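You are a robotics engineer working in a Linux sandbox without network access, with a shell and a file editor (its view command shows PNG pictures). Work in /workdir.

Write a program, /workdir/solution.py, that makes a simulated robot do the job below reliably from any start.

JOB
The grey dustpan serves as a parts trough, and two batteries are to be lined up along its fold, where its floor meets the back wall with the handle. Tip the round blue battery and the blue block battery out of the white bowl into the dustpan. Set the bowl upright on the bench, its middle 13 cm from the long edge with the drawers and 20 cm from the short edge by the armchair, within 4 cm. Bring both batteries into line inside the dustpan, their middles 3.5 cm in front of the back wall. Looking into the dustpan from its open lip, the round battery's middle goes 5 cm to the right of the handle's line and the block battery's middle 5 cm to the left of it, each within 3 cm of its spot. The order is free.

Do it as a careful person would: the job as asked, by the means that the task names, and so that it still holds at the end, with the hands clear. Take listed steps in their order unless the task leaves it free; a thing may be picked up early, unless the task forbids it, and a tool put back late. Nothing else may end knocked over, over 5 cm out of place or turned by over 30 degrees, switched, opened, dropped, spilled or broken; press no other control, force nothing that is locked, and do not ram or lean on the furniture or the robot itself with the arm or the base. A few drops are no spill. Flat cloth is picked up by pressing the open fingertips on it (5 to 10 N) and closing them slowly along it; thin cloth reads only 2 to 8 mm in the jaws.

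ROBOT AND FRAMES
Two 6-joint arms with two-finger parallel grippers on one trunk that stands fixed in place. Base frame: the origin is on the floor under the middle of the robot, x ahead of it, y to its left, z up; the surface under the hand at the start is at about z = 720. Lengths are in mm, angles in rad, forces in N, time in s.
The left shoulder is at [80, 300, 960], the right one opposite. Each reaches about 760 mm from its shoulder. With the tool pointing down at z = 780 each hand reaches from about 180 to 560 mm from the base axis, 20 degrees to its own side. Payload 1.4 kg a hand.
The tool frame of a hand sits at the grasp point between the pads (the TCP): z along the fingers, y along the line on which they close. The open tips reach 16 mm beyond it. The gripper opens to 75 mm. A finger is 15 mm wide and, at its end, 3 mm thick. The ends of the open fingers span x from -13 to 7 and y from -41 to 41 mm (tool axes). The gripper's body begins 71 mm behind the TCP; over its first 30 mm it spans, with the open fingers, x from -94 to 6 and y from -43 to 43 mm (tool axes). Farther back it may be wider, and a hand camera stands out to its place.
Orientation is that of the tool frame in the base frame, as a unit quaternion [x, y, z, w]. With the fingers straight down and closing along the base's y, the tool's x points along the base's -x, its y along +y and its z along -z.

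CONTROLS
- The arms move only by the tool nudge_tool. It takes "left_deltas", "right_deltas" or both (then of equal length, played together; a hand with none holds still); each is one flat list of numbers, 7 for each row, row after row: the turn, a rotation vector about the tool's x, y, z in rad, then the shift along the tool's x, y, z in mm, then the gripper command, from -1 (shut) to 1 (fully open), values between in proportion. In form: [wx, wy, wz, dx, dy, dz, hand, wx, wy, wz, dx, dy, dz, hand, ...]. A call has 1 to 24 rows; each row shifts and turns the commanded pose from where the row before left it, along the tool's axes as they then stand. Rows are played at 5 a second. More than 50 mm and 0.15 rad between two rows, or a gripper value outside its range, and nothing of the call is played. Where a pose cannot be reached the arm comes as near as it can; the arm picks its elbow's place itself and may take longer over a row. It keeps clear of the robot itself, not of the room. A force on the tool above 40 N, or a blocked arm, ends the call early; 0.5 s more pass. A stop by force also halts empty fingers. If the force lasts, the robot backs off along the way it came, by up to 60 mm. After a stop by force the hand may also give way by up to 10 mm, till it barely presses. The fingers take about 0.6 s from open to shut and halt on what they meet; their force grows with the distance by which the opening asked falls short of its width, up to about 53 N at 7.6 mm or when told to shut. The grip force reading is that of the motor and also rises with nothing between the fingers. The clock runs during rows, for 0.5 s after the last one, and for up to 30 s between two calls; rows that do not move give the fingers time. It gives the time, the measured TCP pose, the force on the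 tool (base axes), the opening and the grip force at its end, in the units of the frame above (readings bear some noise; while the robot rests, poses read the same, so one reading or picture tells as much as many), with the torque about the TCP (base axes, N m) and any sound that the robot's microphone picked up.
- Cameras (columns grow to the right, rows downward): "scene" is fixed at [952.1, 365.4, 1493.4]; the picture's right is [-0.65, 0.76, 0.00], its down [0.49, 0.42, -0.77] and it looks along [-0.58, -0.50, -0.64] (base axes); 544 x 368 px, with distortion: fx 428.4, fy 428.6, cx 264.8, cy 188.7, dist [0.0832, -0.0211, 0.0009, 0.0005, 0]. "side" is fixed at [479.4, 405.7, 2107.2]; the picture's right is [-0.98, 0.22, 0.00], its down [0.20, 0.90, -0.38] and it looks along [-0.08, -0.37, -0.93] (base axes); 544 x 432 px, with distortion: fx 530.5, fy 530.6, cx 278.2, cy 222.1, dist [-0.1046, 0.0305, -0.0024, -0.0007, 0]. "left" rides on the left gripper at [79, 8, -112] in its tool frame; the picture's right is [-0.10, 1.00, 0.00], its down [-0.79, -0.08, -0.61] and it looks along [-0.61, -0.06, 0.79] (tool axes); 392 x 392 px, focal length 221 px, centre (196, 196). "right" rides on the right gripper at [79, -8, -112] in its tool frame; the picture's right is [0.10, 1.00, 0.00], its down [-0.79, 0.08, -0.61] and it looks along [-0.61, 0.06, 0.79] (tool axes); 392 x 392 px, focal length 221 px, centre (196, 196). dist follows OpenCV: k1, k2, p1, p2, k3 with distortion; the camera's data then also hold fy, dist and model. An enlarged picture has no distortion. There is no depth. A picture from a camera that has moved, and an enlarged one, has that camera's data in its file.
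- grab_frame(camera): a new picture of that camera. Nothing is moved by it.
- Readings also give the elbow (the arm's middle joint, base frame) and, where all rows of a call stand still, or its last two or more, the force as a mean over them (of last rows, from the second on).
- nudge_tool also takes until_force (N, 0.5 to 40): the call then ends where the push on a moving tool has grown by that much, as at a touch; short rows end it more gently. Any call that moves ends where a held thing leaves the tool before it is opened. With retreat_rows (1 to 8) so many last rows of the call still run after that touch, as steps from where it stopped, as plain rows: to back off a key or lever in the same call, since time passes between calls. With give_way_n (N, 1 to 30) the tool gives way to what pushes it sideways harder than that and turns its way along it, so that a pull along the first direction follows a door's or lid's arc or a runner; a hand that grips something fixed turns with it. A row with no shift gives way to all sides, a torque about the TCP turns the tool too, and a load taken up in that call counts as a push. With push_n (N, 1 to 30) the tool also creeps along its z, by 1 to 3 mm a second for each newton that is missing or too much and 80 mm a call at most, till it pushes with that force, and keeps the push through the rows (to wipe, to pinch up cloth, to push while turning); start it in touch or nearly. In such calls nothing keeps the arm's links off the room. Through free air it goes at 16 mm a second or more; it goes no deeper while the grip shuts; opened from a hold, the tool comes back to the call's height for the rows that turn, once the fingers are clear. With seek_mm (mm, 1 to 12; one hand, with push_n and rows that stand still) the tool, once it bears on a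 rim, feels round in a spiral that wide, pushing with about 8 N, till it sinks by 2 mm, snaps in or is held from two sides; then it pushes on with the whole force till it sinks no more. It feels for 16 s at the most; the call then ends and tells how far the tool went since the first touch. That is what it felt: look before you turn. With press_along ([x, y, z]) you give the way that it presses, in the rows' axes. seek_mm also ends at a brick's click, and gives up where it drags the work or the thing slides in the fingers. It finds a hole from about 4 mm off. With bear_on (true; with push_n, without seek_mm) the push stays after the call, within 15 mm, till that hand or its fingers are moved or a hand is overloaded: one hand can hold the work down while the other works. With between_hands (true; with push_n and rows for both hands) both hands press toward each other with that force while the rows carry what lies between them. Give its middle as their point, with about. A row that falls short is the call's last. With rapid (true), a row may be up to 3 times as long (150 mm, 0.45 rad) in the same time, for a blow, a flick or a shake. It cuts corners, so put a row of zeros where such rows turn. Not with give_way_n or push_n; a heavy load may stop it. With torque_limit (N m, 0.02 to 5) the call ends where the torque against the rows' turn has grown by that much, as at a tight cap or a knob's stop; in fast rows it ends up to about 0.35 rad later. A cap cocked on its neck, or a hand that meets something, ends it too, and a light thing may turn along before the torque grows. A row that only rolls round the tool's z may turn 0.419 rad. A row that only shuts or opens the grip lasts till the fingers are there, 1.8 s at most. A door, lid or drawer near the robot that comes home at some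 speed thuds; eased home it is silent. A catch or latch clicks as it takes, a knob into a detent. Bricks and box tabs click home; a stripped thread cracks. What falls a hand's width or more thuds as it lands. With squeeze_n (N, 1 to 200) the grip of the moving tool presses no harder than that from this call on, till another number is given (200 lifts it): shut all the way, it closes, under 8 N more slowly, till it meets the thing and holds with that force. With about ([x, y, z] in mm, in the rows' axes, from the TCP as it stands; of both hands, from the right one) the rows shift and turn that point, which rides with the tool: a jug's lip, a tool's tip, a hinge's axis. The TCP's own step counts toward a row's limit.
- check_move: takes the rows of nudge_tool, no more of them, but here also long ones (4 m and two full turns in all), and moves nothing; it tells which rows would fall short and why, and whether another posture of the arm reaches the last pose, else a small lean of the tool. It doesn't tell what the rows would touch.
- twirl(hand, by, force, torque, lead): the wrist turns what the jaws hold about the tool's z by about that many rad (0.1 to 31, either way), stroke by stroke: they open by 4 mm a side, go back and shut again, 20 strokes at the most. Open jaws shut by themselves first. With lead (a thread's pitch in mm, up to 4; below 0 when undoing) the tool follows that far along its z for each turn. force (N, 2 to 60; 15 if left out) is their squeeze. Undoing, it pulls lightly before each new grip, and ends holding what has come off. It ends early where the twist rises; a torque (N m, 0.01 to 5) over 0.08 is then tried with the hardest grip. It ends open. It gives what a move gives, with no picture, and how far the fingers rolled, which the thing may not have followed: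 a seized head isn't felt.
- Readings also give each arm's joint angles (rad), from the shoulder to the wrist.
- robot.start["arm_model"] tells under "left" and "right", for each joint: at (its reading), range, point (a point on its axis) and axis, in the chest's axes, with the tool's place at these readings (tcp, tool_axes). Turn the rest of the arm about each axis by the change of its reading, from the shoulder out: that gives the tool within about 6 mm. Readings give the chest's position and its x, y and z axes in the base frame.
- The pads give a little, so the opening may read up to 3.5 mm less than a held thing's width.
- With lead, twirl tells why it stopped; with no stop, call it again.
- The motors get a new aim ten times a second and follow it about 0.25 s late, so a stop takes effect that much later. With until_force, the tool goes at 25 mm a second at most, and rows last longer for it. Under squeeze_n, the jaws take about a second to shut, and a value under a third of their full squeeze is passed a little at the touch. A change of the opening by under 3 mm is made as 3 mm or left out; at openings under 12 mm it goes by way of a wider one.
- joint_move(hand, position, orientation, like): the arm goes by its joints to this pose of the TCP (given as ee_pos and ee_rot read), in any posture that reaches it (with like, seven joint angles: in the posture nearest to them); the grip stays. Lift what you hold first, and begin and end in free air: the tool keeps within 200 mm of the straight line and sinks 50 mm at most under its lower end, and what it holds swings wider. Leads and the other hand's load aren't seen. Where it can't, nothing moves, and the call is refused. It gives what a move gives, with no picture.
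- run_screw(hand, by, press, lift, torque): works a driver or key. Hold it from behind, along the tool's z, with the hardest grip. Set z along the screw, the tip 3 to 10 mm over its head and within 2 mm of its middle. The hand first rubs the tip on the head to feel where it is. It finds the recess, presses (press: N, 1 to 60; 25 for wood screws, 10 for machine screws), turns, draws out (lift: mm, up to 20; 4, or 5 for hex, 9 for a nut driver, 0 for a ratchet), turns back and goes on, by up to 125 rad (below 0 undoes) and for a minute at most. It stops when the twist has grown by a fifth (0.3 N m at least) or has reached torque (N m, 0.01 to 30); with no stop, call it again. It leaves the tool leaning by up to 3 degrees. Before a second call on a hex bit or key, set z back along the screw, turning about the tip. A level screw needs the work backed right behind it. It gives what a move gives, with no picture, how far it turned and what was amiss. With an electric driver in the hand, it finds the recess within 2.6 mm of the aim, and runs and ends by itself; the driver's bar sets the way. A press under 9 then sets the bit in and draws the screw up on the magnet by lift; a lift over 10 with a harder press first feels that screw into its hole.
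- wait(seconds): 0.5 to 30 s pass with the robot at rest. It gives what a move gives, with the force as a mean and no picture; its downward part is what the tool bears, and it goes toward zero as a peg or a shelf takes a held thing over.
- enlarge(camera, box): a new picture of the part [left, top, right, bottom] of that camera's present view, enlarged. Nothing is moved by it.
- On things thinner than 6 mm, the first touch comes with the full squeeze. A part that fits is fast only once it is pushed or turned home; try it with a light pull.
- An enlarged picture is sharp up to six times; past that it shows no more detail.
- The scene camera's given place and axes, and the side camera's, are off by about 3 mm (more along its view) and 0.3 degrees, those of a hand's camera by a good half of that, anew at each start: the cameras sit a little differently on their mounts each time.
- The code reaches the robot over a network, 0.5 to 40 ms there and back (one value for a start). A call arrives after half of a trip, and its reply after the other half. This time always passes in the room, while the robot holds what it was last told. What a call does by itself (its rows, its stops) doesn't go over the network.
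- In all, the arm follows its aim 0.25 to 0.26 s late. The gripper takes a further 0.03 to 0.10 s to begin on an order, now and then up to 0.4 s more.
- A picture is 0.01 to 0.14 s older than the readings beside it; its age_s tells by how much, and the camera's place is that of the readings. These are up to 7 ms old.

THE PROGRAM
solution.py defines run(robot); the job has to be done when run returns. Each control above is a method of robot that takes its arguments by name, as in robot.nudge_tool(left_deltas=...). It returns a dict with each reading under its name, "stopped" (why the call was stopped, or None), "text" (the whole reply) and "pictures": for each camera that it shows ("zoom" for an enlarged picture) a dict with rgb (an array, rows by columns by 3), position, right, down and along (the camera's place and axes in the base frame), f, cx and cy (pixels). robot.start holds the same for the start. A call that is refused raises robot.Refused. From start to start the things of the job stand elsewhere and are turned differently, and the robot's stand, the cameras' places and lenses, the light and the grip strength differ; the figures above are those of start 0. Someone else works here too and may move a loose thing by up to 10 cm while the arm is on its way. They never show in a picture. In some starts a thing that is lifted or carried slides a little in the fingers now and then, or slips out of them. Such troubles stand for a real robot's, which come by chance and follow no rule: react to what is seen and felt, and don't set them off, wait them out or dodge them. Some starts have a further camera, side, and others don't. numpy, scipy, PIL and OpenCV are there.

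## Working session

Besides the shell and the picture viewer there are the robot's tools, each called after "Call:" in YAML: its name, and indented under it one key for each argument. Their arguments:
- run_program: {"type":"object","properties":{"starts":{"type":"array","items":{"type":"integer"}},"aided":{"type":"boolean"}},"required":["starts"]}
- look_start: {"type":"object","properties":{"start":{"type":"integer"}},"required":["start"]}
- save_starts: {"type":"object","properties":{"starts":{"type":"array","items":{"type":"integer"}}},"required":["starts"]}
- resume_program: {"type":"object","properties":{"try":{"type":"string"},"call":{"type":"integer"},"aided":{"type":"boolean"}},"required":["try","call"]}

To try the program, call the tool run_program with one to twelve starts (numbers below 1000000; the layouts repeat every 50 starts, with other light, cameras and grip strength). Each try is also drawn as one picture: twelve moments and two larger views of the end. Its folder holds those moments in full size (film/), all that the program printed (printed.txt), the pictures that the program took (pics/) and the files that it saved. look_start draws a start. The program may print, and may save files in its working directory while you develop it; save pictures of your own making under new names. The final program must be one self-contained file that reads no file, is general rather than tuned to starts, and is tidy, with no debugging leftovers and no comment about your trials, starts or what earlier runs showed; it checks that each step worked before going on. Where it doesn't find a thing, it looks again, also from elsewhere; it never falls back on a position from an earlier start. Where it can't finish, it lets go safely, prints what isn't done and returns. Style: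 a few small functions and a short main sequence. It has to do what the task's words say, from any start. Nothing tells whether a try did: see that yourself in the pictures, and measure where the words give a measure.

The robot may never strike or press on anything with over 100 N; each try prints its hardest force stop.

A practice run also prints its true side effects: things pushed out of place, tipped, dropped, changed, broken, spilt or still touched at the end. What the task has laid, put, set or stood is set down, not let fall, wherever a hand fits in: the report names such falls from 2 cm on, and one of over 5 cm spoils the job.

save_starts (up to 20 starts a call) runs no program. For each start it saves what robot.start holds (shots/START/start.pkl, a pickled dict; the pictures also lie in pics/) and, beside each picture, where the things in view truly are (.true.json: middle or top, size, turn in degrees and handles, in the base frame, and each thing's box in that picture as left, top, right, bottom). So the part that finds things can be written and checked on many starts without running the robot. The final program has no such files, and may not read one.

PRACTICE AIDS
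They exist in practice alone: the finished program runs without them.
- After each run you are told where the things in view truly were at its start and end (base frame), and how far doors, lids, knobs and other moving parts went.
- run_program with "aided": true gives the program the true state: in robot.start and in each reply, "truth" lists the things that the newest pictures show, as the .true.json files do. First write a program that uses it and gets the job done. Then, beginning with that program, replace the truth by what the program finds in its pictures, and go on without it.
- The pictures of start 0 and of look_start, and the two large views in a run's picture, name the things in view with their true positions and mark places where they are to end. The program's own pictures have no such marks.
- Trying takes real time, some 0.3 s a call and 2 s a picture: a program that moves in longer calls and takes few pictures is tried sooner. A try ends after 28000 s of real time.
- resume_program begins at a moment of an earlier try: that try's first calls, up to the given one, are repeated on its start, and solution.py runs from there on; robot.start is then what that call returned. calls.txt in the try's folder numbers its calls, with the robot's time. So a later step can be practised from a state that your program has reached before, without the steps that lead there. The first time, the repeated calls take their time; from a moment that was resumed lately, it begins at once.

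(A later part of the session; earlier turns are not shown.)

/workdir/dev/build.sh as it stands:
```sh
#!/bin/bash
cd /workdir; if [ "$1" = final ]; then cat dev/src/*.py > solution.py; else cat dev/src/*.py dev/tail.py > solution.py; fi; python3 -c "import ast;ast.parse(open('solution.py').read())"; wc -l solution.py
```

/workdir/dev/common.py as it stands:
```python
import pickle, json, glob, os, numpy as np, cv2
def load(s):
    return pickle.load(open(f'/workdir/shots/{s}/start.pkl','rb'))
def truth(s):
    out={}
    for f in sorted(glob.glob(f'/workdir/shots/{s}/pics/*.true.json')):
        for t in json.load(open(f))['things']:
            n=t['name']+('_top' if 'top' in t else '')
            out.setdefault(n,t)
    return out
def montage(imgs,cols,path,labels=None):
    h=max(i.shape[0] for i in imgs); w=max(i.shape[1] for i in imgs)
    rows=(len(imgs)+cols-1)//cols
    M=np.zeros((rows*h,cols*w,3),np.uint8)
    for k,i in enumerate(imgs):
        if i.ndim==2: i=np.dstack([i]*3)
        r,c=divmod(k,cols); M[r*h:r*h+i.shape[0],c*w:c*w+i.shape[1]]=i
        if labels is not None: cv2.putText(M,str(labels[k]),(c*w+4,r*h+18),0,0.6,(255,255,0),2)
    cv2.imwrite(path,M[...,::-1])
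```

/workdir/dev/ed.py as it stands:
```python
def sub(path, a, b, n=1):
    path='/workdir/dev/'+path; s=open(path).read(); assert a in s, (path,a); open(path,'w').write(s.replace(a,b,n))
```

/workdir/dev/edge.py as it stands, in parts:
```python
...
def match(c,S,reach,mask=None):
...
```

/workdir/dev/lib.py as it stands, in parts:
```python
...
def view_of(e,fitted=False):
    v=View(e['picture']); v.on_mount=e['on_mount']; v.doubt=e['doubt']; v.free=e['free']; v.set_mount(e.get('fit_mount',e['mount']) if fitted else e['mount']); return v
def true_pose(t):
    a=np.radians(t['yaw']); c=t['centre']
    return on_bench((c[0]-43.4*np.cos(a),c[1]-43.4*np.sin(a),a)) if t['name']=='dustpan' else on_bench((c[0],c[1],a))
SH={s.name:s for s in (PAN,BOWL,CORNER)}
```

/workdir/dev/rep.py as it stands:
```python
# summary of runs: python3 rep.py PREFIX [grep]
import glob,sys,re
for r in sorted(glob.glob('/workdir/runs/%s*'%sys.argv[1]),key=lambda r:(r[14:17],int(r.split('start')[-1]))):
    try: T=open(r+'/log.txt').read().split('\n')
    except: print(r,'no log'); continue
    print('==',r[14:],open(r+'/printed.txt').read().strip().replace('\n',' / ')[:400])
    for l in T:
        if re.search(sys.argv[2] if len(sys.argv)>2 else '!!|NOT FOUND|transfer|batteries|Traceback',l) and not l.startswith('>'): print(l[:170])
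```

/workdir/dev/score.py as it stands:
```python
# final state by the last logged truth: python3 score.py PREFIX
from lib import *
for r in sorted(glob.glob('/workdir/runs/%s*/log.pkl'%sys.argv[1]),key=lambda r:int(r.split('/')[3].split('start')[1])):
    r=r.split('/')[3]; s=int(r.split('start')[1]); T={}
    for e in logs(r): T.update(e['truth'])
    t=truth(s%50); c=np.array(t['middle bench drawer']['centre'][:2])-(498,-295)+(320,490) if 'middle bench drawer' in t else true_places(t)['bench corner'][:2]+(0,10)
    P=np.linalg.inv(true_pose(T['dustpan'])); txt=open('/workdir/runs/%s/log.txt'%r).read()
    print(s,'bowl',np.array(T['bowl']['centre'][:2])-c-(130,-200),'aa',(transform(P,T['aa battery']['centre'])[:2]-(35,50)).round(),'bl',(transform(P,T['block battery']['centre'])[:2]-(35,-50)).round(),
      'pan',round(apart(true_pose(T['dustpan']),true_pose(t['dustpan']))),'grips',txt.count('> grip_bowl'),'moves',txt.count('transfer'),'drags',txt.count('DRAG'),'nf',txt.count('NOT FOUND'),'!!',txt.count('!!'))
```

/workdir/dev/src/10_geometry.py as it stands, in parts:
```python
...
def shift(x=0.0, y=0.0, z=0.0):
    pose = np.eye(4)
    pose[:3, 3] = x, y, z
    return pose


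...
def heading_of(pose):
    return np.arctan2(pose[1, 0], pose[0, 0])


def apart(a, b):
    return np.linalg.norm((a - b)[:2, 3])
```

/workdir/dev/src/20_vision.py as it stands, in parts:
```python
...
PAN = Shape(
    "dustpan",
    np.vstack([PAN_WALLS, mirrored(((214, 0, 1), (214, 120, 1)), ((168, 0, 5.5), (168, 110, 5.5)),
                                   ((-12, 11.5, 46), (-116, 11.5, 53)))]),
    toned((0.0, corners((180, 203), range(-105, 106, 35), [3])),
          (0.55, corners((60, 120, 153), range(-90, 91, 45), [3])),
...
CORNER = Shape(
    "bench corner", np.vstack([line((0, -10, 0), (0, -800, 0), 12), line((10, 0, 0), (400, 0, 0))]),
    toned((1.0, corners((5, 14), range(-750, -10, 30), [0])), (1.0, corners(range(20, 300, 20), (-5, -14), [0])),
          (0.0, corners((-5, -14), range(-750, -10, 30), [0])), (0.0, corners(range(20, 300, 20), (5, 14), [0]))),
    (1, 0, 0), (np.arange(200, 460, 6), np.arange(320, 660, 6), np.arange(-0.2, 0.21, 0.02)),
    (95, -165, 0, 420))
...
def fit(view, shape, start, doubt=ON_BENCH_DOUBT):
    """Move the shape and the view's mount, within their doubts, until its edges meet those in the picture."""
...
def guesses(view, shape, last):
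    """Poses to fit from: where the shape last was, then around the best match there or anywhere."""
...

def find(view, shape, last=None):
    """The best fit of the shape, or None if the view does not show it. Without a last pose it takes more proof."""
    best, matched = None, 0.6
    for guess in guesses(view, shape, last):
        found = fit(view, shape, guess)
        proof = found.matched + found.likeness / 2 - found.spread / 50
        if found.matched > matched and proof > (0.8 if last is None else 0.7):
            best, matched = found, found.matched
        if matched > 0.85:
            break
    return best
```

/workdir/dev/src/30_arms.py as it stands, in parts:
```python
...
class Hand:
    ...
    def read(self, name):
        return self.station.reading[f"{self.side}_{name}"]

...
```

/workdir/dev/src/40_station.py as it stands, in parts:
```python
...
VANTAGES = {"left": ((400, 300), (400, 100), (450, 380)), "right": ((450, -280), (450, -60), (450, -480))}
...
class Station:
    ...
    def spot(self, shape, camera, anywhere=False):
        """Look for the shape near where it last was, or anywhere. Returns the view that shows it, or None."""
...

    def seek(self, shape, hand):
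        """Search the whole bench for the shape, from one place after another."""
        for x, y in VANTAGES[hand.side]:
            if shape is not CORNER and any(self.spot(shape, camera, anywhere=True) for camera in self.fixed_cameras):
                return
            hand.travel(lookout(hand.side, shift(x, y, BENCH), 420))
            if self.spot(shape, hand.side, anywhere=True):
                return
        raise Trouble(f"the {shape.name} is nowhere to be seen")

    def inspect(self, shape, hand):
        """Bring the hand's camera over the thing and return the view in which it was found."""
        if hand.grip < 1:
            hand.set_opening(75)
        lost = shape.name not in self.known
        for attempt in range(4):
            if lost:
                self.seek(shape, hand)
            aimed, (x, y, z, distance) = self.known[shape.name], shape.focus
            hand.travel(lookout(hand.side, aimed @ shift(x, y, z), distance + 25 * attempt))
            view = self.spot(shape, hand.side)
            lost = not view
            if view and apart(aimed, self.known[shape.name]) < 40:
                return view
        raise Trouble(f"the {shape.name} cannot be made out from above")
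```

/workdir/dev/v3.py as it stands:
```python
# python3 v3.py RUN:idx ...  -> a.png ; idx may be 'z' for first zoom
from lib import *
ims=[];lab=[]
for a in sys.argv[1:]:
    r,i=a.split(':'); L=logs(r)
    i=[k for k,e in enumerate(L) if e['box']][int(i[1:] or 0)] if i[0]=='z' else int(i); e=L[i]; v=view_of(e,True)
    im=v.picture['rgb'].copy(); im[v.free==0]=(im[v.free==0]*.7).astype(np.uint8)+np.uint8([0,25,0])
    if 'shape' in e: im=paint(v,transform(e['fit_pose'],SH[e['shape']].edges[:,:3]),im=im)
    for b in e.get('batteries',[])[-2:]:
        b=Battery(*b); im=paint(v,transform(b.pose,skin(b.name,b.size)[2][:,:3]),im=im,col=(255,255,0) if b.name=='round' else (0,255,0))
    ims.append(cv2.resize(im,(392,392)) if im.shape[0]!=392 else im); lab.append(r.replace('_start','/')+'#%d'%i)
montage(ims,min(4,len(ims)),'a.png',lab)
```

Call:
run_program:
  starts: [82,83,84,87,89,66,70,74,80,88]
  aided: true

```text
start 82: the program ran to its end; ended at 287 s after 233 calls; force stops 0; side effects: none; picture: runs/031_start82/film.png
truly, at the start (base frame, mm): bowl middle [425.0, 194.0, 751.0], turned -84.0 degrees; dustpan middle [429.0, -133.0, 752.0], turned -91.0 degrees; aa battery middle [445.0, 196.0, 732.0], turned -84.0 degrees; dustpan top [428.0, -171.0, 725.0], turned -91.0 degrees; block battery middle [410.0, 192.0, 749.0], turned -84.0 degrees; speaker panel middle [642.0, -290.0, 732.0], turned -102.0 degrees; middle bench drawer middle [498.0, -245.0, 586.0], slid to 0.0 (shut 0.0, open 330.0); speaker cabinet middle [715.0, -108.0, 760.0], turned -122.0 degrees; nail brush middle [390.0, -670.0, 737.0], turned -105.0 degrees; jar lid middle [786.0, -198.0, 786.0], turned -90.0 degrees; sponge middle [500.0, -680.0, 736.0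]; jar middle [786.0, -198.0, 754.0], turned -90.0 degrees
truly, at the end (base frame, mm): bowl middle [444.0, 347.0, 751.0], turned -84.0 degrees; dustpan middle [429.0, -133.0, 752.0], turned -91.0 degrees; aa battery middle [482.0, -127.0, 730.0], turned -1.0 degrees; dustpan top [428.0, -171.0, 725.0], turned -91.0 degrees; block battery middle [381.0, -122.0, 732.0], turned 91.0 degrees; speaker panel middle [642.0, -290.0, 732.0], turned -102.0 degrees; middle bench drawer middle [498.0, -245.0, 586.0], slid to 0.0 (shut 0.0, open 330.0); left bench drawer middle [498.0, 218.0, 586.0], slid to 0.0 (shut 0.0, open 330.0); nail brush middle [390.0, -670.0, 737.0], turned -105.0 degrees
truly, parts that move: middle bench drawer slides from 0 (shut) to 330 (open) mm: 0 at the start, 0 to 0 on the way, 0 at the end; left bench drawer slides from 0 (shut) to 330 (open) mm: 0 at the start, 0 to 0 on the way, 0 at the end; right bench drawer slides from 0 (shut) to 330 (open) mm: 0 at the start, 0 to 0 on the way, 0 at the end
put_bowl_away: the bowl is no longer where it was
line_up: the block battery is no longer where it was
Done.

start 83: the program ran to its end; ended at 282 s after 226 calls; force stops 0; side effects: none; picture: runs/031_start83/film.png
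truly, at the start (base frame, mm): bowl middle [448.0, 132.0, 751.0], turned -14.0 degrees; dustpan middle [427.0, -159.0, 752.0], turned -88.0 degrees; aa battery middle [453.0, 151.0, 732.0], turned -14.0 degrees; dustpan top [428.0, -197.0, 725.0], turned -88.0 degrees; block battery middle [444.0, 117.0, 749.0], turned -14.0 degrees; speaker panel middle [642.0, -340.0, 732.0], turned -102.0 degrees; middle bench drawer middle [498.0, -295.0, 586.0], slid to 0.0 (shut 0.0, open 330.0); left bench drawer middle [498.0, 168.0, 586.0], slid to 0.0 (shut 0.0, open 330.0); speaker cabinet middle [715.0, -158.0, 760.0], turned -122.0 degrees; jar lid middle [786.0, -248.0, 786.0], turned -90.0 degrees; jar middle [786.0, -248.0, 754.0], turned -90.0 degrees; towel middle [703.0, -41.0, 730.0], its own corners [[802.0, 46.0, 724.0], [819.0, -102.0, 723.0], [607.0, -127.0, 723.0], [583.0, -28.0, 724.0]], 43% lying open; speaker housing middle [778.0, 155.0, 733.0], turned -150.0 degrees; nail brush middle [390.0, -720.0, 737.0], turned -105.0 degrees
truly, at the end (base frame, mm): bowl middle [452.0, 289.0, 751.0], turned 16.0 degrees; dustpan middle [433.0, -168.0, 752.0], turned -87.0 degrees; aa battery middle [482.0, -157.0, 730.0], turned 3.0 degrees; dustpan top [435.0, -206.0, 725.0], turned -87.0 degrees; block battery middle [384.0, -160.0, 732.0], turned 92.0 degrees; speaker panel middle [642.0, -340.0, 732.0], turned -102.0 degrees; middle bench drawer middle [498.0, -295.0, 586.0], slid to 0.0 (shut 0.0, open 330.0)
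truly, parts that move: middle bench drawer slides from 0 (shut) to 330 (open) mm: 0 at the start, 0 to 0 on the way, 0 at the end; left bench drawer slides from 0 (shut) to 330 (open) mm: 0 at the start, 0 to 0 on the way, 0 at the end
line_up: the right arm does not reach
Done.

start 84: the program ran to its end; ended at 290 s after 230 calls; force stops 0; side effects: none; picture: runs/031_start84/film.png
truly, at the start (base frame, mm): bowl middle [354.0, 131.0, 751.0], turned 80.0 degrees; dustpan middle [377.0, -271.0, 752.0], turned 86.0 degrees; aa battery middle [334.0, 135.0, 732.0], turned 80.0 degrees; dustpan top [380.0, -233.0, 725.0], turned 86.0 degrees; block battery middle [369.0, 128.0, 749.0], turned 80.0 degrees; speaker panel middle [592.0, -290.0, 732.0], turned -102.0 degrees; middle bench drawer middle [448.0, -245.0, 586.0], slid to 0.0 (shut 0.0, open 330.0); left bench drawer middle [448.0, 218.0, 586.0], slid to 0.0 (shut 0.0, open 330.0); speaker cabinet middle [665.0, -108.0, 760.0], turned -122.0 degrees; jar lid middle [736.0, -198.0, 786.0], turned -90.0 degrees; jar middle [736.0, -198.0, 754.0], turned -90.0 degrees; speaker housing middle [728.0, 205.0, 733.0], turned -150.0 degrees; nail brush middle [340.0, -670.0, 737.0], turned -105.0 degrees; sponge middle [450.0, -680.0, 736.0]; towel middle [653.0, 9.0, 730.0], its own corners [[752.0, 96.0, 724.0], [769.0, -52.0, 723.0], [557.0, -77.0, 723.0], [533.0, 22.0, 724.0]], 43% lying open; work cloth middle [793.0, 270.0, 721.0], its own corners [[687.0, 370.0, 722.0], [539.0, 6.0, 721.0], [919.0, -75.0, 721.0], [1084.0, 494.0, 721.0]], 98% lying open
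truly, at the end (base frame, mm): bowl middle [402.0, 335.0, 751.0], turned 106.0 degrees; dustpan middle [377.0, -271.0, 752.0], turned 86.0 degrees; aa battery middle [323.0, -280.0, 730.0], turned 176.0 degrees; dustpan top [379.0, -233.0, 725.0], turned 86.0 degrees; block battery middle [425.0, -278.0, 737.0], turned 86.0 degrees; speaker panel middle [592.0, -290.0, 732.0], turned -102.0 degrees; middle bench drawer middle [448.0, -245.0, 586.0], slid to 0.0 (shut 0.0, open 330.0); left bench drawer middle [448.0, 218.0, 586.0], slid to 0.0 (shut 0.0, open 330.0); nail brush middle [340.0, -670.0, 737.0], turned -105.0 degrees
truly, parts that move: middle bench drawer slides from 0 (shut) to 330 (open) mm: 0 at the start, 0 to 0 on the way, 0 at the end; left bench drawer slides from 0 (shut) to 330 (open) mm: 0 at the start, 0 to 0 on the way, 0 at the end
Done.

start 87: the program ran to its end; ended at 260 s after 192 calls; force stops 0; side effects: none; picture: runs/031_start87/film.png
truly, at the start (base frame, mm): bowl middle [465.0, 99.0, 751.0], turned -79.0 degrees; dustpan middle [430.0, -210.0, 752.0], turned -91.0 degrees; aa battery middle [485.0, 103.0, 732.0], turned -79.0 degrees; dustpan top [429.0, -248.0, 725.0], turned -91.0 degrees; block battery middle [450.0, 96.0, 749.0], turned -79.0 degrees; left bench drawer middle [498.0, 168.0, 586.0], slid to 0.0 (shut 0.0, open 330.0); speaker housing middle [778.0, 155.0, 733.0], turned -150.0 degrees
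truly, at the end (base frame, mm): bowl middle [448.0, 288.0, 751.0], turned -72.0 degrees; dustpan middle [430.0, -210.0, 752.0], turned -91.0 degrees; aa battery middle [479.0, -205.0, 731.0], turned 179.0 degrees; dustpan top [429.0, -248.0, 725.0], turned -91.0 degrees; block battery middle [379.0, -204.0, 732.0], turned -92.0 degrees; speaker panel middle [642.0, -340.0, 732.0], turned -102.0 degrees; middle bench drawer middle [498.0, -295.0, 586.0], slid to 0.0 (shut 0.0, open 330.0); left bench drawer middle [498.0, 168.0, 586.0], slid to 0.0 (shut 0.0, open 330.0)
truly, parts that move: left bench drawer slides from 0 (shut) to 330 (open) mm: 0 at the start, 0 to 0 on the way, 0 at the end; middle bench drawer slides from 0 (shut) to 330 (open) mm: 0 at the start, 0 to 0 on the way, 0 at the end; right bench drawer slides from 0 (shut) to 330 (open) mm: 0 at the start, 0 to 0 on the way, 0 at the end
Done.

start 89: the program ran to its end; ended at 237 s after 185 calls; force stops 0; side effects: none; picture: runs/031_start89/film.png
truly, at the start (base frame, mm): bowl middle [396.0, 182.0, 751.0], turned 81.0 degrees; dustpan middle [460.0, -208.0, 752.0], turned 90.0 degrees; aa battery middle [376.0, 185.0, 732.0], turned 81.0 degrees; dustpan top [460.0, -170.0, 725.0], turned 90.0 degrees; block battery middle [411.0, 180.0, 749.0], turned 81.0 degrees; speaker panel middle [642.0, -290.0, 732.0], turned -102.0 degrees; middle bench drawer middle [498.0, -245.0, 586.0], slid to 0.0 (shut 0.0, open 330.0); speaker cabinet middle [715.0, -108.0, 760.0], turned -122.0 degrees; nail brush middle [390.0, -670.0, 737.0], turned -105.0 degrees; jar lid middle [786.0, -198.0, 786.0], turned -90.0 degrees; sponge middle [500.0, -680.0, 736.0]; jar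 middle [786.0, -198.0, 754.0], turned -90.0 degrees
truly, at the end (base frame, mm): bowl middle [455.0, 332.0, 751.0], turned 105.0 degrees; dustpan middle [459.0, -208.0, 752.0], turned 90.0 degrees; aa battery middle [403.0, -210.0, 730.0], turned 0.0 degrees; dustpan top [459.0, -171.0, 725.0], turned 90.0 degrees; block battery middle [508.0, -219.0, 732.0], turned 90.0 degrees; speaker panel middle [642.0, -290.0, 732.0], turned -102.0 degrees; middle bench drawer middle [498.0, -245.0, 586.0], slid to 0.0 (shut 0.0, open 330.0); nail brush middle [390.0, -670.0, 737.0], turned -105.0 degrees; left bench drawer middle [498.0, 218.0, 586.0], slid to 0.0 (shut 0.0, open 330.0)
truly, parts that move: middle bench drawer slides from 0 (shut) to 330 (open) mm: 0 at the start, 0 to 0 on the way, 0 at the end; left bench drawer slides from 0 (shut) to 330 (open) mm: 0 at the start, 0 to 0 on the way, 0 at the end
Done.

start 66: the program ran to its end; ended at 365 s after 285 calls; force stops 0; side effects: none; picture: runs/031_start66/film.png
truly, at the start (base frame, mm): bowl middle [470.0, 108.0, 751.0], turned -106.0 degrees; dustpan middle [510.0, -208.0, 752.0], turned 90.0 degrees; aa battery middle [489.0, 102.0, 732.0], turned -106.0 degrees; dustpan top [510.0, -170.0, 725.0], turned 90.0 degrees; block battery middle [456.0, 112.0, 749.0], turned -106.0 degrees
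truly, at the end (base frame, mm): bowl middle [503.0, 331.0, 751.0], turned -78.0 degrees; dustpan middle [510.0, -208.0, 752.0], turned 90.0 degrees; aa battery middle [454.0, -215.0, 731.0], turned -180.0 degrees; dustpan top [510.0, -170.0, 725.0], turned 90.0 degrees; block battery middle [560.0, -211.0, 732.0], turned -91.0 degrees
truly, parts that move: middle bench drawer slides from 0 (shut) to 330 (open) mm: 0 at the start, 0 to 0 on the way, 0 at the end; left bench drawer slides from 0 (shut) to 330 (open) mm: 0 at the start, 0 to 0 on the way, 0 at the end
Done.

start 70: the program ran to its end; ended at 293 s after 233 calls; force stops 0; side effects: none; picture: runs/031_start70/film.png
truly, at the start (base frame, mm): bowl middle [443.0, 87.0, 751.0], turned 8.0 degrees; dustpan middle [510.0, -208.0, 752.0], turned 90.0 degrees; aa battery middle [440.0, 107.0, 732.0], turned 8.0 degrees; dustpan top [510.0, -170.0, 725.0], turned 90.0 degrees; block battery middle [445.0, 72.0, 749.0], turned 8.0 degrees
truly, at the end (base frame, mm): bowl middle [511.0, 345.0, 751.0], turned 52.0 degrees; dustpan middle [510.0, -209.0, 752.0], turned 90.0 degrees; aa battery middle [457.0, -213.0, 731.0], turned 179.0 degrees; dustpan top [510.0, -171.0, 725.0], turned 90.0 degrees; block battery middle [558.0, -219.0, 737.0], turned 90.0 degrees
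truly, parts that move: middle bench drawer slides from 0 (shut) to 330 (open) mm: 0 at the start, 0 to 0 on the way, 0 at the end; left bench drawer slides from 0 (shut) to 330 (open) mm: 0 at the start, 0 to 0 on the way, 0 at the end
Done.

start 74: the program ran to its end; ended at 233 s after 188 calls; force stops 0; side effects: none; picture: runs/031_start74/film.png
truly, at the start (base frame, mm): bowl middle [390.0, 73.0, 751.0], turned -92.0 degrees; dustpan middle [410.0, -208.0, 752.0], turned 90.0 degrees; aa battery middle [410.0, 72.0, 732.0], turned -92.0 degrees; dustpan top [410.0, -170.0, 725.0], turned 90.0 degrees; block battery middle [375.0, 74.0, 749.0], turned -92.0 degrees
truly, at the end (base frame, mm): bowl middle [407.0, 334.0, 751.0], turned -74.0 degrees; dustpan middle [410.0, -208.0, 752.0], turned 90.0 degrees; aa battery middle [360.0, -218.0, 730.0], turned 180.0 degrees; dustpan top [410.0, -171.0, 725.0], turned 90.0 degrees; block battery middle [459.0, -219.0, 737.0], turned -90.0 degrees; speaker panel middle [592.0, -290.0, 732.0], turned -102.0 degrees; middle bench drawer middle [448.0, -245.0, 586.0], slid to 0.0 (shut 0.0, open 330.0); left bench drawer middle [448.0, 218.0, 586.0], slid to 0.0 (shut 0.0, open 330.0); nail brush middle [340.0, -670.0, 737.0], turned -105.0 degrees
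truly, parts that move: middle bench drawer slides from 0 (shut) to 330 (open) mm: 0 at the start, 0 to 0 on the way, 0 at the end; left bench drawer slides from 0 (shut) to 330 (open) mm: 0 at the start, 0 to 0 on the way, 0 at the end
Done.

start 80: the program ran to its end; ended at 263 s after 197 calls; force stops 0; side effects: none; picture: runs/031_start80/film.png
truly, at the start (base frame, mm): bowl middle [463.0, 75.0, 751.0], turned 169.0 degrees; dustpan middle [460.0, -308.0, 752.0], turned 90.0 degrees; aa battery middle [459.0, 55.0, 732.0], turned 169.0 degrees; dustpan top [460.0, -270.0, 725.0], turned 90.0 degrees; block battery middle [466.0, 90.0, 749.0], turned 169.0 degrees
truly, at the end (base frame, mm): bowl middle [443.0, 244.0, 751.0], turned 146.0 degrees; dustpan middle [460.0, -308.0, 752.0], turned 90.0 degrees; aa battery middle [407.0, -323.0, 730.0], turned 179.0 degrees; dustpan top [460.0, -270.0, 725.0], turned 90.0 degrees; block battery middle [513.0, -313.0, 737.0], turned 90.0 degrees; speaker panel middle [642.0, -390.0, 732.0], turned -102.0 degrees; middle bench drawer middle [498.0, -345.0, 586.0], slid to 0.0 (shut 0.0, open 330.0)
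truly, parts that move: middle bench drawer slides from 0 (shut) to 330 (open) mm: 0 at the start, 0 to 0 on the way, 0 at the end; left bench drawer slides from 0 (shut) to 330 (open) mm: 0 at the start, 0 to 0 on the way, 0 at the end
Done.

start 88: the program ran to its end; ended at 306 s after 245 calls; force stops 0; side effects: none; picture: runs/031_start88/film.png
truly, at the start (base frame, mm): bowl middle [403.0, 118.0, 751.0], turned -69.0 degrees; dustpan middle [460.0, -258.0, 752.0], turned 90.0 degrees; aa battery middle [422.0, 125.0, 732.0], turned -69.0 degrees; dustpan top [460.0, -220.0, 725.0], turned 90.0 degrees; block battery middle [389.0, 113.0, 749.0], turned -69.0 degrees
truly, at the end (base frame, mm): bowl middle [438.0, 293.0, 751.0], turned -46.0 degrees; dustpan middle [460.0, -259.0, 752.0], turned 90.0 degrees; aa battery middle [411.0, -263.0, 731.0], turned -1.0 degrees; dustpan top [460.0, -221.0, 725.0], turned 90.0 degrees; block battery middle [502.0, -263.0, 732.0], turned 90.0 degrees; speaker panel middle [642.0, -340.0, 732.0], turned -102.0 degrees; middle bench drawer middle [498.0, -295.0, 586.0], slid to 0.0 (shut 0.0, open 330.0); left bench drawer middle [498.0, 168.0, 586.0], slid to 0.0 (shut 0.0, open 330.0)
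truly, parts that move: middle bench drawer slides from 0 (shut) to 330 (open) mm: 0 at the start, 0 to 0 on the way, 0 at the end; left bench drawer slides from 0 (shut) to 330 (open) mm: 0 at the start, 0 to 0 on the way, 0 at the end
Done.
```

```bash
cd /workdir/dev; python3 score.py 031; grep -n -B14 -m1 "does not reach" ../runs/031_start83/log.txt | cut -c1-140; python3 rep.py 031_start83 'batteries|transfer|!!|spot dustpan' | cut -c1-130
```

```text
66 bowl [ 3. -9.] aa [1. 6.] bl [5. 0.] pan 0 grips 2 moves 4 drags 0 nf 2 !! 0
70 bowl [11.  5.] aa [4. 3.] bl [-2.  2.] pan 1 grips 2 moves 3 drags 0 nf 1 !! 0
74 bowl [ 7. -6.] aa [-2.  0.] bl [-3.  1.] pan 0 grips 2 moves 2 drags 0 nf 0 !! 0
80 bowl [-7.  4.] aa [-7.  3.] bl [ 3. -3.] pan 0 grips 2 moves 2 drags 0 nf 0 !! 0
82 bowl [-6.  7.] aa [1. 3.] bl [-2.  2.] pan 0 grips 3 moves 4 drags 0 nf 0 !! 0
83 bowl [ 2. -1.] aa [-0. -0.] bl [-2.  1.] pan 10 grips 2 moves 3 drags 0 nf 0 !! 1
84 bowl [ 2. -5.] aa [-4.  3.] bl [5. 2.] pan 0 grips 3 moves 2 drags 0 nf 0 !! 0
87 bowl [ 48. -52.] aa [ 3. -1.] bl [ 3. -1.] pan 0 grips 2 moves 2 drags 0 nf 0 !! 0
88 bowl [-12.   3.] aa [ 4. -1.] bl [4. 8.] pan 1 grips 2 moves 3 drags 0 nf 0 !! 0
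89 bowl [ 5. -8.] aa [6. 6.] bl [-3.  1.] pan 1 grips 2 moves 2 drags 0 nf 0 !! 0
167-      r t=165.0 [ 400. -284.  753.] err [-2.  1.  3.] [-0. -0.  1.] lag [-14.   8.  19.] F [-4.  0.  6.] w 13.0 m 0.37
168-      r t=166.9 [ 463. -290.  753.] err [3. 7. 2.] [ 1. -1. -0.] lag [-11.  15.  18.] F [-7.  3.  4.] w 13.0 m 0.22
169-      r t=168.4 [ 487. -259.  753.] err [  6. -14.   2.] [-1. -1. -1.] lag [-5.  0. 18.] F [-4. -0.  5.] w 13.0 m 0.17
170-      r t=169.6 [ 488. -242.  753.] err [ 5. -1.  2.] [-1. -1.  0.] lag [-0. -1. 18.] F [-2. -0.  5.] w 13.0 m 0.18
171-   carried
172-      r t=170.5 [ 488. -242.  762.] err [ 3. -0. -7.] [-1. -1. -0.] lag [ 3. -1.  9.] F [-2. -1.  2.] w 13.0 m 0.20
173-      r t=171.4 [ 488. -242.  762.] err [-1.  0. -6.] [-0.  0. -0.] lag [ 2. -1.  3.] F [-6.  0.  1.] w 13.0 m 0.19
174-      r t=172.5 [ 488. -242.  762.] err [-2.  0. -3.] [-1.  1. -0.] lag [-1. -1.  0.] F [ 4. -1. -1.] w 13.0 m 0.16
175-      r t=173.6 [ 488. -242.  750.] err [ 1. -1.  6.] [-1. -0.  0.] lag [ 0. -1.  6.] F [-6.  1.  2.] w 13.0 m 0.19
176-      r t=174.6 [ 489. -243.  752.] err [1. 1. 2.] [ 0. -0.  0.] lag [ 1. -0.  9.] F [-5.  0.  3.] w 13.0 m 0.19
177-      r t=175.5 [ 489. -242.  752.] err [ 1. -0.  3.] [ 0.  0. -0.] lag [ 2. -1. 12.] F [-0. -1.  3.] w 13.0 m 0.19
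178-      r t=176.4 [ 490. -242.  760.] err [-0.  0. -5.] [ 0. -0.  0.] lag [ 2. -0.  7.] F [ 2. -0.  2.] w 13.0 m 0.19
179-   touched [ 1.  0. 15.]
180-      open 26 -> 26.0
181:  !! glide the right arm does not reach
== 031_start83 line_up: the right arm does not reach / Done.
   spot dustpan [ 422. -119.] -88.6 err [-3. -4.] [0.9  0.7  5.94]
   spot dustpan [ 426. -123.] -89.3 err [ 0. -7.] [0.91 0.58 7.48] err [-0.  0.  6.] [-1.3 -2.9  0.1]
   spot dustpan [ 426. -124.] -89.4 err [ 1. -8.] [0.93 0.59 7.54] err [0. 1. 6.] [-1.3 -3.   0.2]
   spot dustpan [ 427. -122.] -89.3 err [ 2. -7.] [0.93 0.58 7.53] err [0. 0. 6.] [-1.3 -3.3  0.2]
   batteries block 18 (63,6|97) s=1297 round 14 (108,-102|23) s=490 true aa[ 109 -103   11] bl[66  3 12]
   transfer round w 14 o 25 room 7.0 merit 25.7 lean 0.42 -> (90,50|0) n 11 h 13
   spot dustpan [ 444. -131.] -94.5 err [ 19. -15.] [0.78 0.21 8.33] err [0. 0. 9.] [-0.8 -3.9  0.1]
  !! glide the right arm does not reach
   spot dustpan [ 436. -130.] -89.5 err [ 3. -5.] [0.96 0.59 7.49] err [1. 0. 9.] [-0.3 -3.2 -0.8]
   batteries block 18 (63,5|97) s=1309 round 14 (93,48|0) s=504 true aa[95 47 11] bl[66  3 12]
   transfer block w 48 o 68 room 7.0 merit 16.8 lean 0.00 -> (35,-50|89) n 6 h 11
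   spot dustpan [ 435. -132.] -89.6 err [ 3. -7.] [0.9  0.55 7.07] err [1. 1. 7.] [-0.5 -3.2 -0.8]
   spot dustpan [ 437. -134.] -89.8 err [ 4. -9.] [0.96 0.56 7.38] err [1. 1. 5.] [-1.3 -3.7 -0.7]
   batteries block 18 (31,-46|89) s=1306 round 14 (94,50|0) s=513 true aa[95 48 11] bl[ 34 -49  12]
   transfer round w 50 o 70 room 7.0 merit 18.0 lean 0.00 -> (35,50|-90) n 17 h 11
   spot dustpan [ 436. -127.] -89.4 err [ 3. -1.] [0.89 0.47 7.72] err [1. 0. 3.] [-0.4 -3.2 -0.8]
   spot dustpan [ 435. -132.] -89.5 err [ 4. -7.] [0.96 0.57 7.28] err [1. 0. 9.] [-0.4 -3.1 -0.8]
   batteries block 18 (31,-47|89) s=1327 round 14 (32,51|-90) s=524 true aa[35 50 10] bl[ 33 -49  12]
```

```bash
cd /workdir/dev; cat > t33.py <<'E'
# pan fits at the hover pose: change against the fit before, with true change
from lib import *
out=[]
for r in sorted(glob.glob('/workdir/runs/%s*/log.pkl'%sys.argv[1])):
    L=pickle.load(open(r,'rb'))
    for k,e in enumerate(L):
        if e['tag']=='reach_battery' and not e['box'] and 'dustpan' in e['truth']:
            v=view_of(e); P=e['known']['dustpan']; f=fit(v,PAN,P); T=true_pose(e['truth']['dustpan'])
            g=e.get('fit_pose'); dy=lambda a,b:np.degrees(heading_of(np.linalg.inv(a)@b))
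            out.append((max(apart(g@shift(x),P@shift(x)) for x in(0,100)) if g is not None else -1,r[14:25],k,np.round(f[2:],2),'first fit',round(apart(f.pose,P)),round(dy(P,f.pose),1),'taken yaw err',g is not None and round(dy(T,g),1)))
for o in sorted(out,key=lambda o:-o[0])[:10]: print(round(o[0]),*o[1:])
print(len(out),np.percentile([o[0] for o in out],[50,90]),'not found',sum(o[0]<0 for o in out), 'matched pct',np.percentile([o[3][0] for o in out],[2,5,10,25,50]))
E
python3 t33.py '0[23][1368]'; k=$(grep -B1 "\-94.5 err" ../runs/031_start83/log.txt | head -1 | sed 's/^#\([0-9]*\).*/\1/'); python3 v3.py 031_start83:$((k-1)) 031_start83:$k 031_start83:$((k+1))
```

```text
19 031_start83 20 [ 0.82 -0.01  8.81] first fit 5 0.8 taken yaw err -6.5
11 023_start53 32 [0.76 0.22 7.1 ] first fit 3 0.7 taken yaw err -2.9
11 026_start54 19 [0.9  0.62 7.5 ] first fit 11 -0.6 taken yaw err -2.3
9 026_start63 21 [0.62 0.56 7.54] first fit 10 1.1 taken yaw err 3.7
9 026_start60 29 [0.9  0.64 7.58] first fit 9 -0.1 taken yaw err -2.7
9 023_start39 25 [0.85 0.62 7.49] first fit 9 -0.4 taken yaw err -2.3
9 023_start36 23 [0.76 0.21 6.92] first fit 4 0.0 taken yaw err 0.8
8 031_start83 28 [0.89 0.47 7.72] first fit 8 0.3 taken yaw err -1.4
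8 028_start10 36 [0.91 0.23 7.24] first fit 8 -0.2 taken yaw err 4.2
8 023_start34 26 [0.89 0.51 7.9 ] first fit 8 -1.7 taken yaw err 0.5
101 [3.76 7.34] not found 8 matched pct [0.76 0.79 0.81 0.85 0.89]
```

View /workdir/dev/a.png

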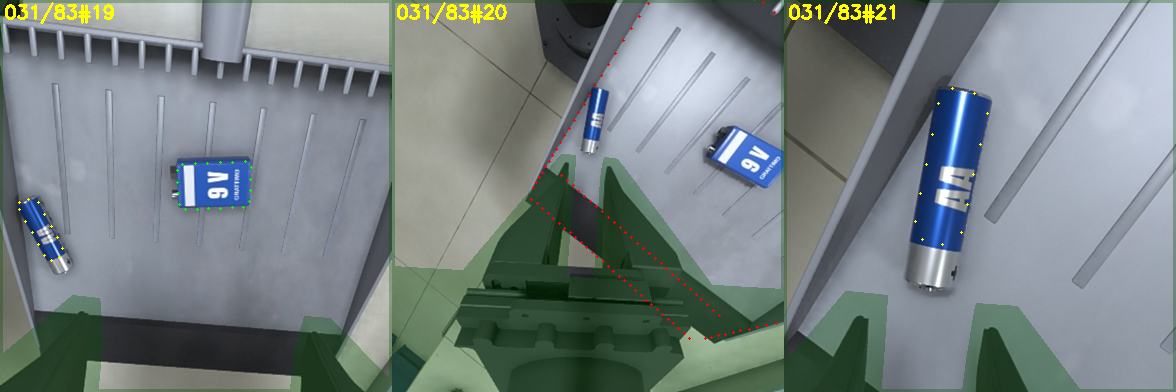

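```bash
cd /workdir/dev; python3 - <<'E'
f='/workdir/dev/src/20_vision.py'
s=open(f).read(); i=s.index('def find(view')
s=s[:i]+'''def find(view, shape, last=None):
    """The best fit of the shape, or None if the view does not show it. At its last pose it takes less proof."""
    best, bar = None, 0.8
    for guess in guesses(view, shape, last):
        found = fit(view, shape, guess)
        proof = found.matched + found.likeness / 2 - found.spread / 50 + 0.15 * (guess is last)
        if found.matched > 0.6 and proof > bar:
            best, bar = found, proof
            if found.matched > 0.85:
                break
    return best
'''
open(f,'w').write(s)
E
cat > t34.py <<'E'
# regression of find on logged hand views
from lib import *
import re
R=sorted(glob.glob('/workdir/runs/0[23][1368]*/log.txt')); n=0; E={}
for r in R[int(sys.argv[1])::2]:
    T=open(r).read().split('\n'); L=pickle.load(open(r[:-3]+'pkl','rb'))
    for a,b in zip(T,T[1:]):
        m=re.match(r'#(\d+) look (left|right)',a); s=re.match(r'\s+spot (bowl|dustpan)',b)
        if not(m and s): continue
        e=L[int(m.group(1))]; name=s.group(1)
        if name not in e['truth'] or name not in e['known']: continue
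        f=find(view_of(e),SH[name],e['known'][name]); t=true_pose(e['truth'][name]); n+=1
        err=lambda p:None if p is None else round(max(apart(p@shift(x),t@shift(x)) for x in ((0,150) if name=='dustpan' else (0,))))
        new,old=err(f and f.pose),err(e.get('fit_pose')); E.setdefault(name,[]).append(new or 0)
        if (new is None)!=(old is None) or new is None or abs(new-old)>4: print(r[14:26],m.group(1),name,e['tag'],'old',old,'new',new,f and np.round(f[2:],2),flush=True)
print(n,{k:np.percentile(v,[50,95,100]) for k,v in E.items()})
E
(timeout 560 python3 t34.py 0 > o1.txt & timeout 560 python3 t34.py 1 > o2.txt; wait); cat o1.txt o2.txt
```

```text
023_start30/ 4 dustpan tip_batteries old 11 new 5 [0.82 0.59 7.63]
023_start39/ 4 bowl tip_batteries old None new 1 [0.67 0.58 7.43]
023_start39/ 6 bowl tip_batteries old None new 3 [0.62 0.54 7.93]
023_start39/ 8 bowl tip_batteries old None new 3 [0.67 0.59 7.72]
023_start39/ 12 bowl grip_bowl old 17 new 6 [0.8  0.58 8.05]
026_start55/ 10 dustpan tip_batteries old 7 new 2 [0.82 0.37 7.54]
026_start57/ 15 bowl grip_bowl old 6 new 14 [0.77 0.6  8.33]
026_start61/ 27 dustpan reach_battery old None new 4 [0.9  0.08 7.09]
026_start63/ 6 bowl grip_bowl old 21 new 11 [0.77 0.57 8.21]
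026_start63/ 17 dustpan line_up old 14 new 7 [0.84 0.54 7.45]
031_start66/ 4 dustpan tip_batteries old 162 new None None
031_start66/ 5 dustpan tip_batteries old None new None None
031_start66/ 23 dustpan line_up old 12 new 2 [0.84 0.6  7.49]
267 {'dustpan': array([ 5., 12., 16.]), 'bowl': array([ 6., 16., 27.])}
023_start53/ 15 bowl grip_bowl old None new None None
023_start53/ 16 bowl grip_bowl old None new None None
023_start53/ 32 dustpan reach_battery old 8 new 13 [0.76 0.22 7.1 ]
023_start53/ 36 dustpan reach_battery old None new 10 [0.81 0.18 6.94]
026_start56/ 3 dustpan tip_batteries old 12 new 7 [0.81 0.64 7.45]
026_start58/ 25 dustpan reach_battery old None new 4 [0.82 0.06 7.23]
026_start62/ 10 dustpan tip_batteries old 4 new 11 [0.81 0.56 7.45]
028_start110 12 dustpan tip_batteries old None new 4 [ 0.85 -0.03  7.6 ]
028_start110 14 dustpan tip_batteries old 11 new None None
031_start70/ 23 dustpan reach_battery old None new 4 [0.76 0.13 6.95]
031_start80/ 3 dustpan tip_batteries old 10 new 4 [0.82 0.61 7.53]
031_start83/ 20 dustpan reach_battery old 24 new None None
284 {'dustpan': array([ 6., 10., 13.]), 'bowl': array([ 7., 16., 20.])}
```

```bash
cd /workdir/dev; grep "^#\|spot\|^>" ../runs/031_start66/log.txt | cut -c1-130 | sed -n 4,22p; python3 v3.py 031_start66:2 031_start66:3 031_start66:4
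```

```text
> tip_batteries
#1 look scene  t=-1 bow(470,108,751|-106,0) dus(510,-208,752|90,0) aa (489,102,732|-106,0) blo(456,112,749|-106,0)
   spot bowl NOT FOUND
#2 look side  t=-1 bow(470,108,751|-106,0) dus(510,-208,752|90,0) aa (489,102,732|-106,0) blo(456,112,749|-106,0)
   spot bowl [473. 106.] 0.0 err [ 3. -2.] [0.88 0.82 6.7 ]
#3 look scene  t=-1 bow(470,108,751|-106,0) dus(510,-208,752|90,0) aa (489,102,732|-106,0) blo(456,112,749|-106,0)
   spot dustpan [520. -48.] -90.0 err [ 10. 203.] [0.69 0.73 6.06]
#4 look right  t=-1 bow(470,108,751|-106,0) dus(510,-208,752|90,0) aa (489,102,732|-106,0) blo(456,112,749|-106,0)
   spot dustpan [525. -90.] -89.4 err [ 15. 161.] [0.61 0.53 8.22] err [0. 0. 2.] [-3.6  2.7 -0. ]
#5 look right  t=-1 bow(470,108,751|-106,0) dus(510,-208,752|90,0) aa (489,102,732|-106,0) blo(456,112,749|-106,0)
   spot dustpan NOT FOUND
#6 look scene  t=-1 bow(470,108,751|-106,0) dus(510,-208,752|90,0) aa (489,102,732|-106,0) blo(456,112,749|-106,0)
   spot dustpan [ 512. -249.] 89.9 err [2. 3.] [0.94 0.64 5.15]
#7 look right  t=-1 bow(470,108,751|-106,0) dus(510,-208,752|90,0) aa (489,102,732|-106,0) blo(456,112,749|-106,0)
   spot dustpan [ 509. -247.] 90.1 err [-1.  5.] [0.96 0.6  7.09] err [1. 0. 3.] [-1.3  2.5  0. ]
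#8 look right  t=-1 bow(470,108,751|-106,0) dus(510,-208,752|90,0) aa (489,102,732|-106,0) blo(456,112,749|-106,0)
   spot bowl [463. 118.] 0.0 err [-7. 10.] [0.95 0.77 7.32] err [ 0. -1. -6.] [-1.4  3.1 -0.1]
#9 look right [144, 14, 245, 114] t=-1 bow(470,108,751|-106,0) dus(510,-208,752|90,0) aa (489,102,732|-106,0) blo(456,112,749|-106
> grip_bowl
```

View /workdir/dev/a.png

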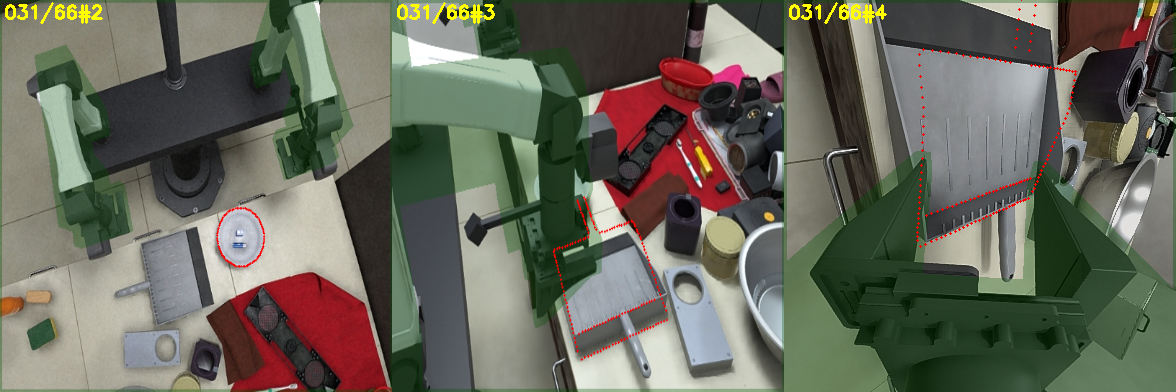

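```bash
cd /workdir/dev; python3 - <<'E'
from ed import sub
f='src/20_vision.py'
sub(f,'''        found = fit(view, shape, guess)
        proof = found.matched + found.likeness / 2 - found.spread / 50 + 0.15 * (guess is last)
        if found.matched > 0.6 and proof > bar:
''','''        found, credit = fit(view, shape, guess), 0.15 if guess is last else 0
        proof = found.matched + found.likeness / 2 - found.spread / 50 + credit
        if found.matched + credit > 0.75 and proof > bar:
''')
f='src/40_station.py'
sub(f,'''    def seek(self, shape, hand):
        """Search the whole bench for the shape, from one place after another."""
        for x, y in VANTAGES[hand.side]:
            if shape is not CORNER and any(self.spot(shape, camera, anywhere=True) for camera in self.fixed_cameras):
''','''    def seek(self, shape, hand, by_hand=False):
        """Search the whole bench for the shape, with the fixed cameras and from one place after another."""
        cameras = [] if by_hand or shape is CORNER else self.fixed_cameras
        for x, y in VANTAGES[hand.side]:
            if any(self.spot(shape, camera, anywhere=True) for camera in cameras):
''')
sub(f,'''                self.seek(shape, hand)
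''','''                self.seek(shape, hand, by_hand=attempt == 2)
''')
E
cat > t35.py <<'E'
# regression of whole-bench searches on logged views
from lib import *
import re
R=sorted(glob.glob('/workdir/runs/0[23][1368]*/log.txt')); n=0
for r in R[int(sys.argv[1])::2]:
    T=open(r).read().split('\n'); L=pickle.load(open(r[:-3]+'pkl','rb'))
    for a,b in zip(T,T[1:]):
        m=re.match(r'#(\d+) look (scene|side)',a); s=re.match(r'\s+spot (bowl|dustpan)',b)
        if not(m and s): continue
        e=L[int(m.group(1))]; name=s.group(1)
        if name not in e['truth']: continue
        f=find(view_of(e),SH[name]); t=true_pose(e['truth'][name]); n+=1
        if not f or apart(f.pose,t)>20: print(r[14:26],m.group(1),m.group(2),name,'old' ,'fit_pose' in e,'new',f and round(apart(f.pose,t)),f and np.round(f[2:],2),flush=True)
print(n)
E
(timeout 560 python3 t35.py 0 > o1.txt & timeout 560 python3 t35.py 1 > o2.txt; wait); cat o1.txt o2.txt
```

```text
023_start30/ 1 scene bowl old False new None None
031_start66/ 1 scene bowl old False new None None
031_start66/ 3 scene dustpan old True new None None
54
026_start64/ 1 scene bowl old False new None None
026_start64/ 15 scene bowl old False new None None
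026_start64/ 20 scene bowl old False new None None
026_start64/ 25 scene bowl old False new None None
028_start110 10 scene bowl old False new None None
57
```

```bash
cd /workdir/dev; ./build.sh final; cd ..; grep -n "truth\|open(\|pickle\|note(\|TODO\|debug" solution.py; awk 'length>120' solution.py | wc -l; python3 - <<'E'
import ast,re
s=open('/workdir/solution.py').read(); t=ast.parse(s)
names=[n.name for n in ast.walk(t) if isinstance(n,(ast.FunctionDef,ast.ClassDef))]+[x.id for n in t.body if isinstance(n,ast.Assign) for x in n.targets if isinstance(x,ast.Name)]+[a.asname or a.name for n in t.body if isinstance(n,(ast.Import,ast.ImportFrom)) for a in n.names]
print('unused:',[n for n in names if len(re.findall(r'\b'+n+r'\b',s))<2])
print(sorted(((n.end_lineno-n.lineno+1,n.name) for n in ast.walk(t) if isinstance(n,ast.FunctionDef)),reverse=True)[:6])
E
```

```text
1132 solution.py
0
unused: []
[(27, 'fit'), (20, 'best_route'), (19, 'battery_path'), (19, '__init__'), (18, 'find_batteries'), (17, 'grip_bowl')]
```

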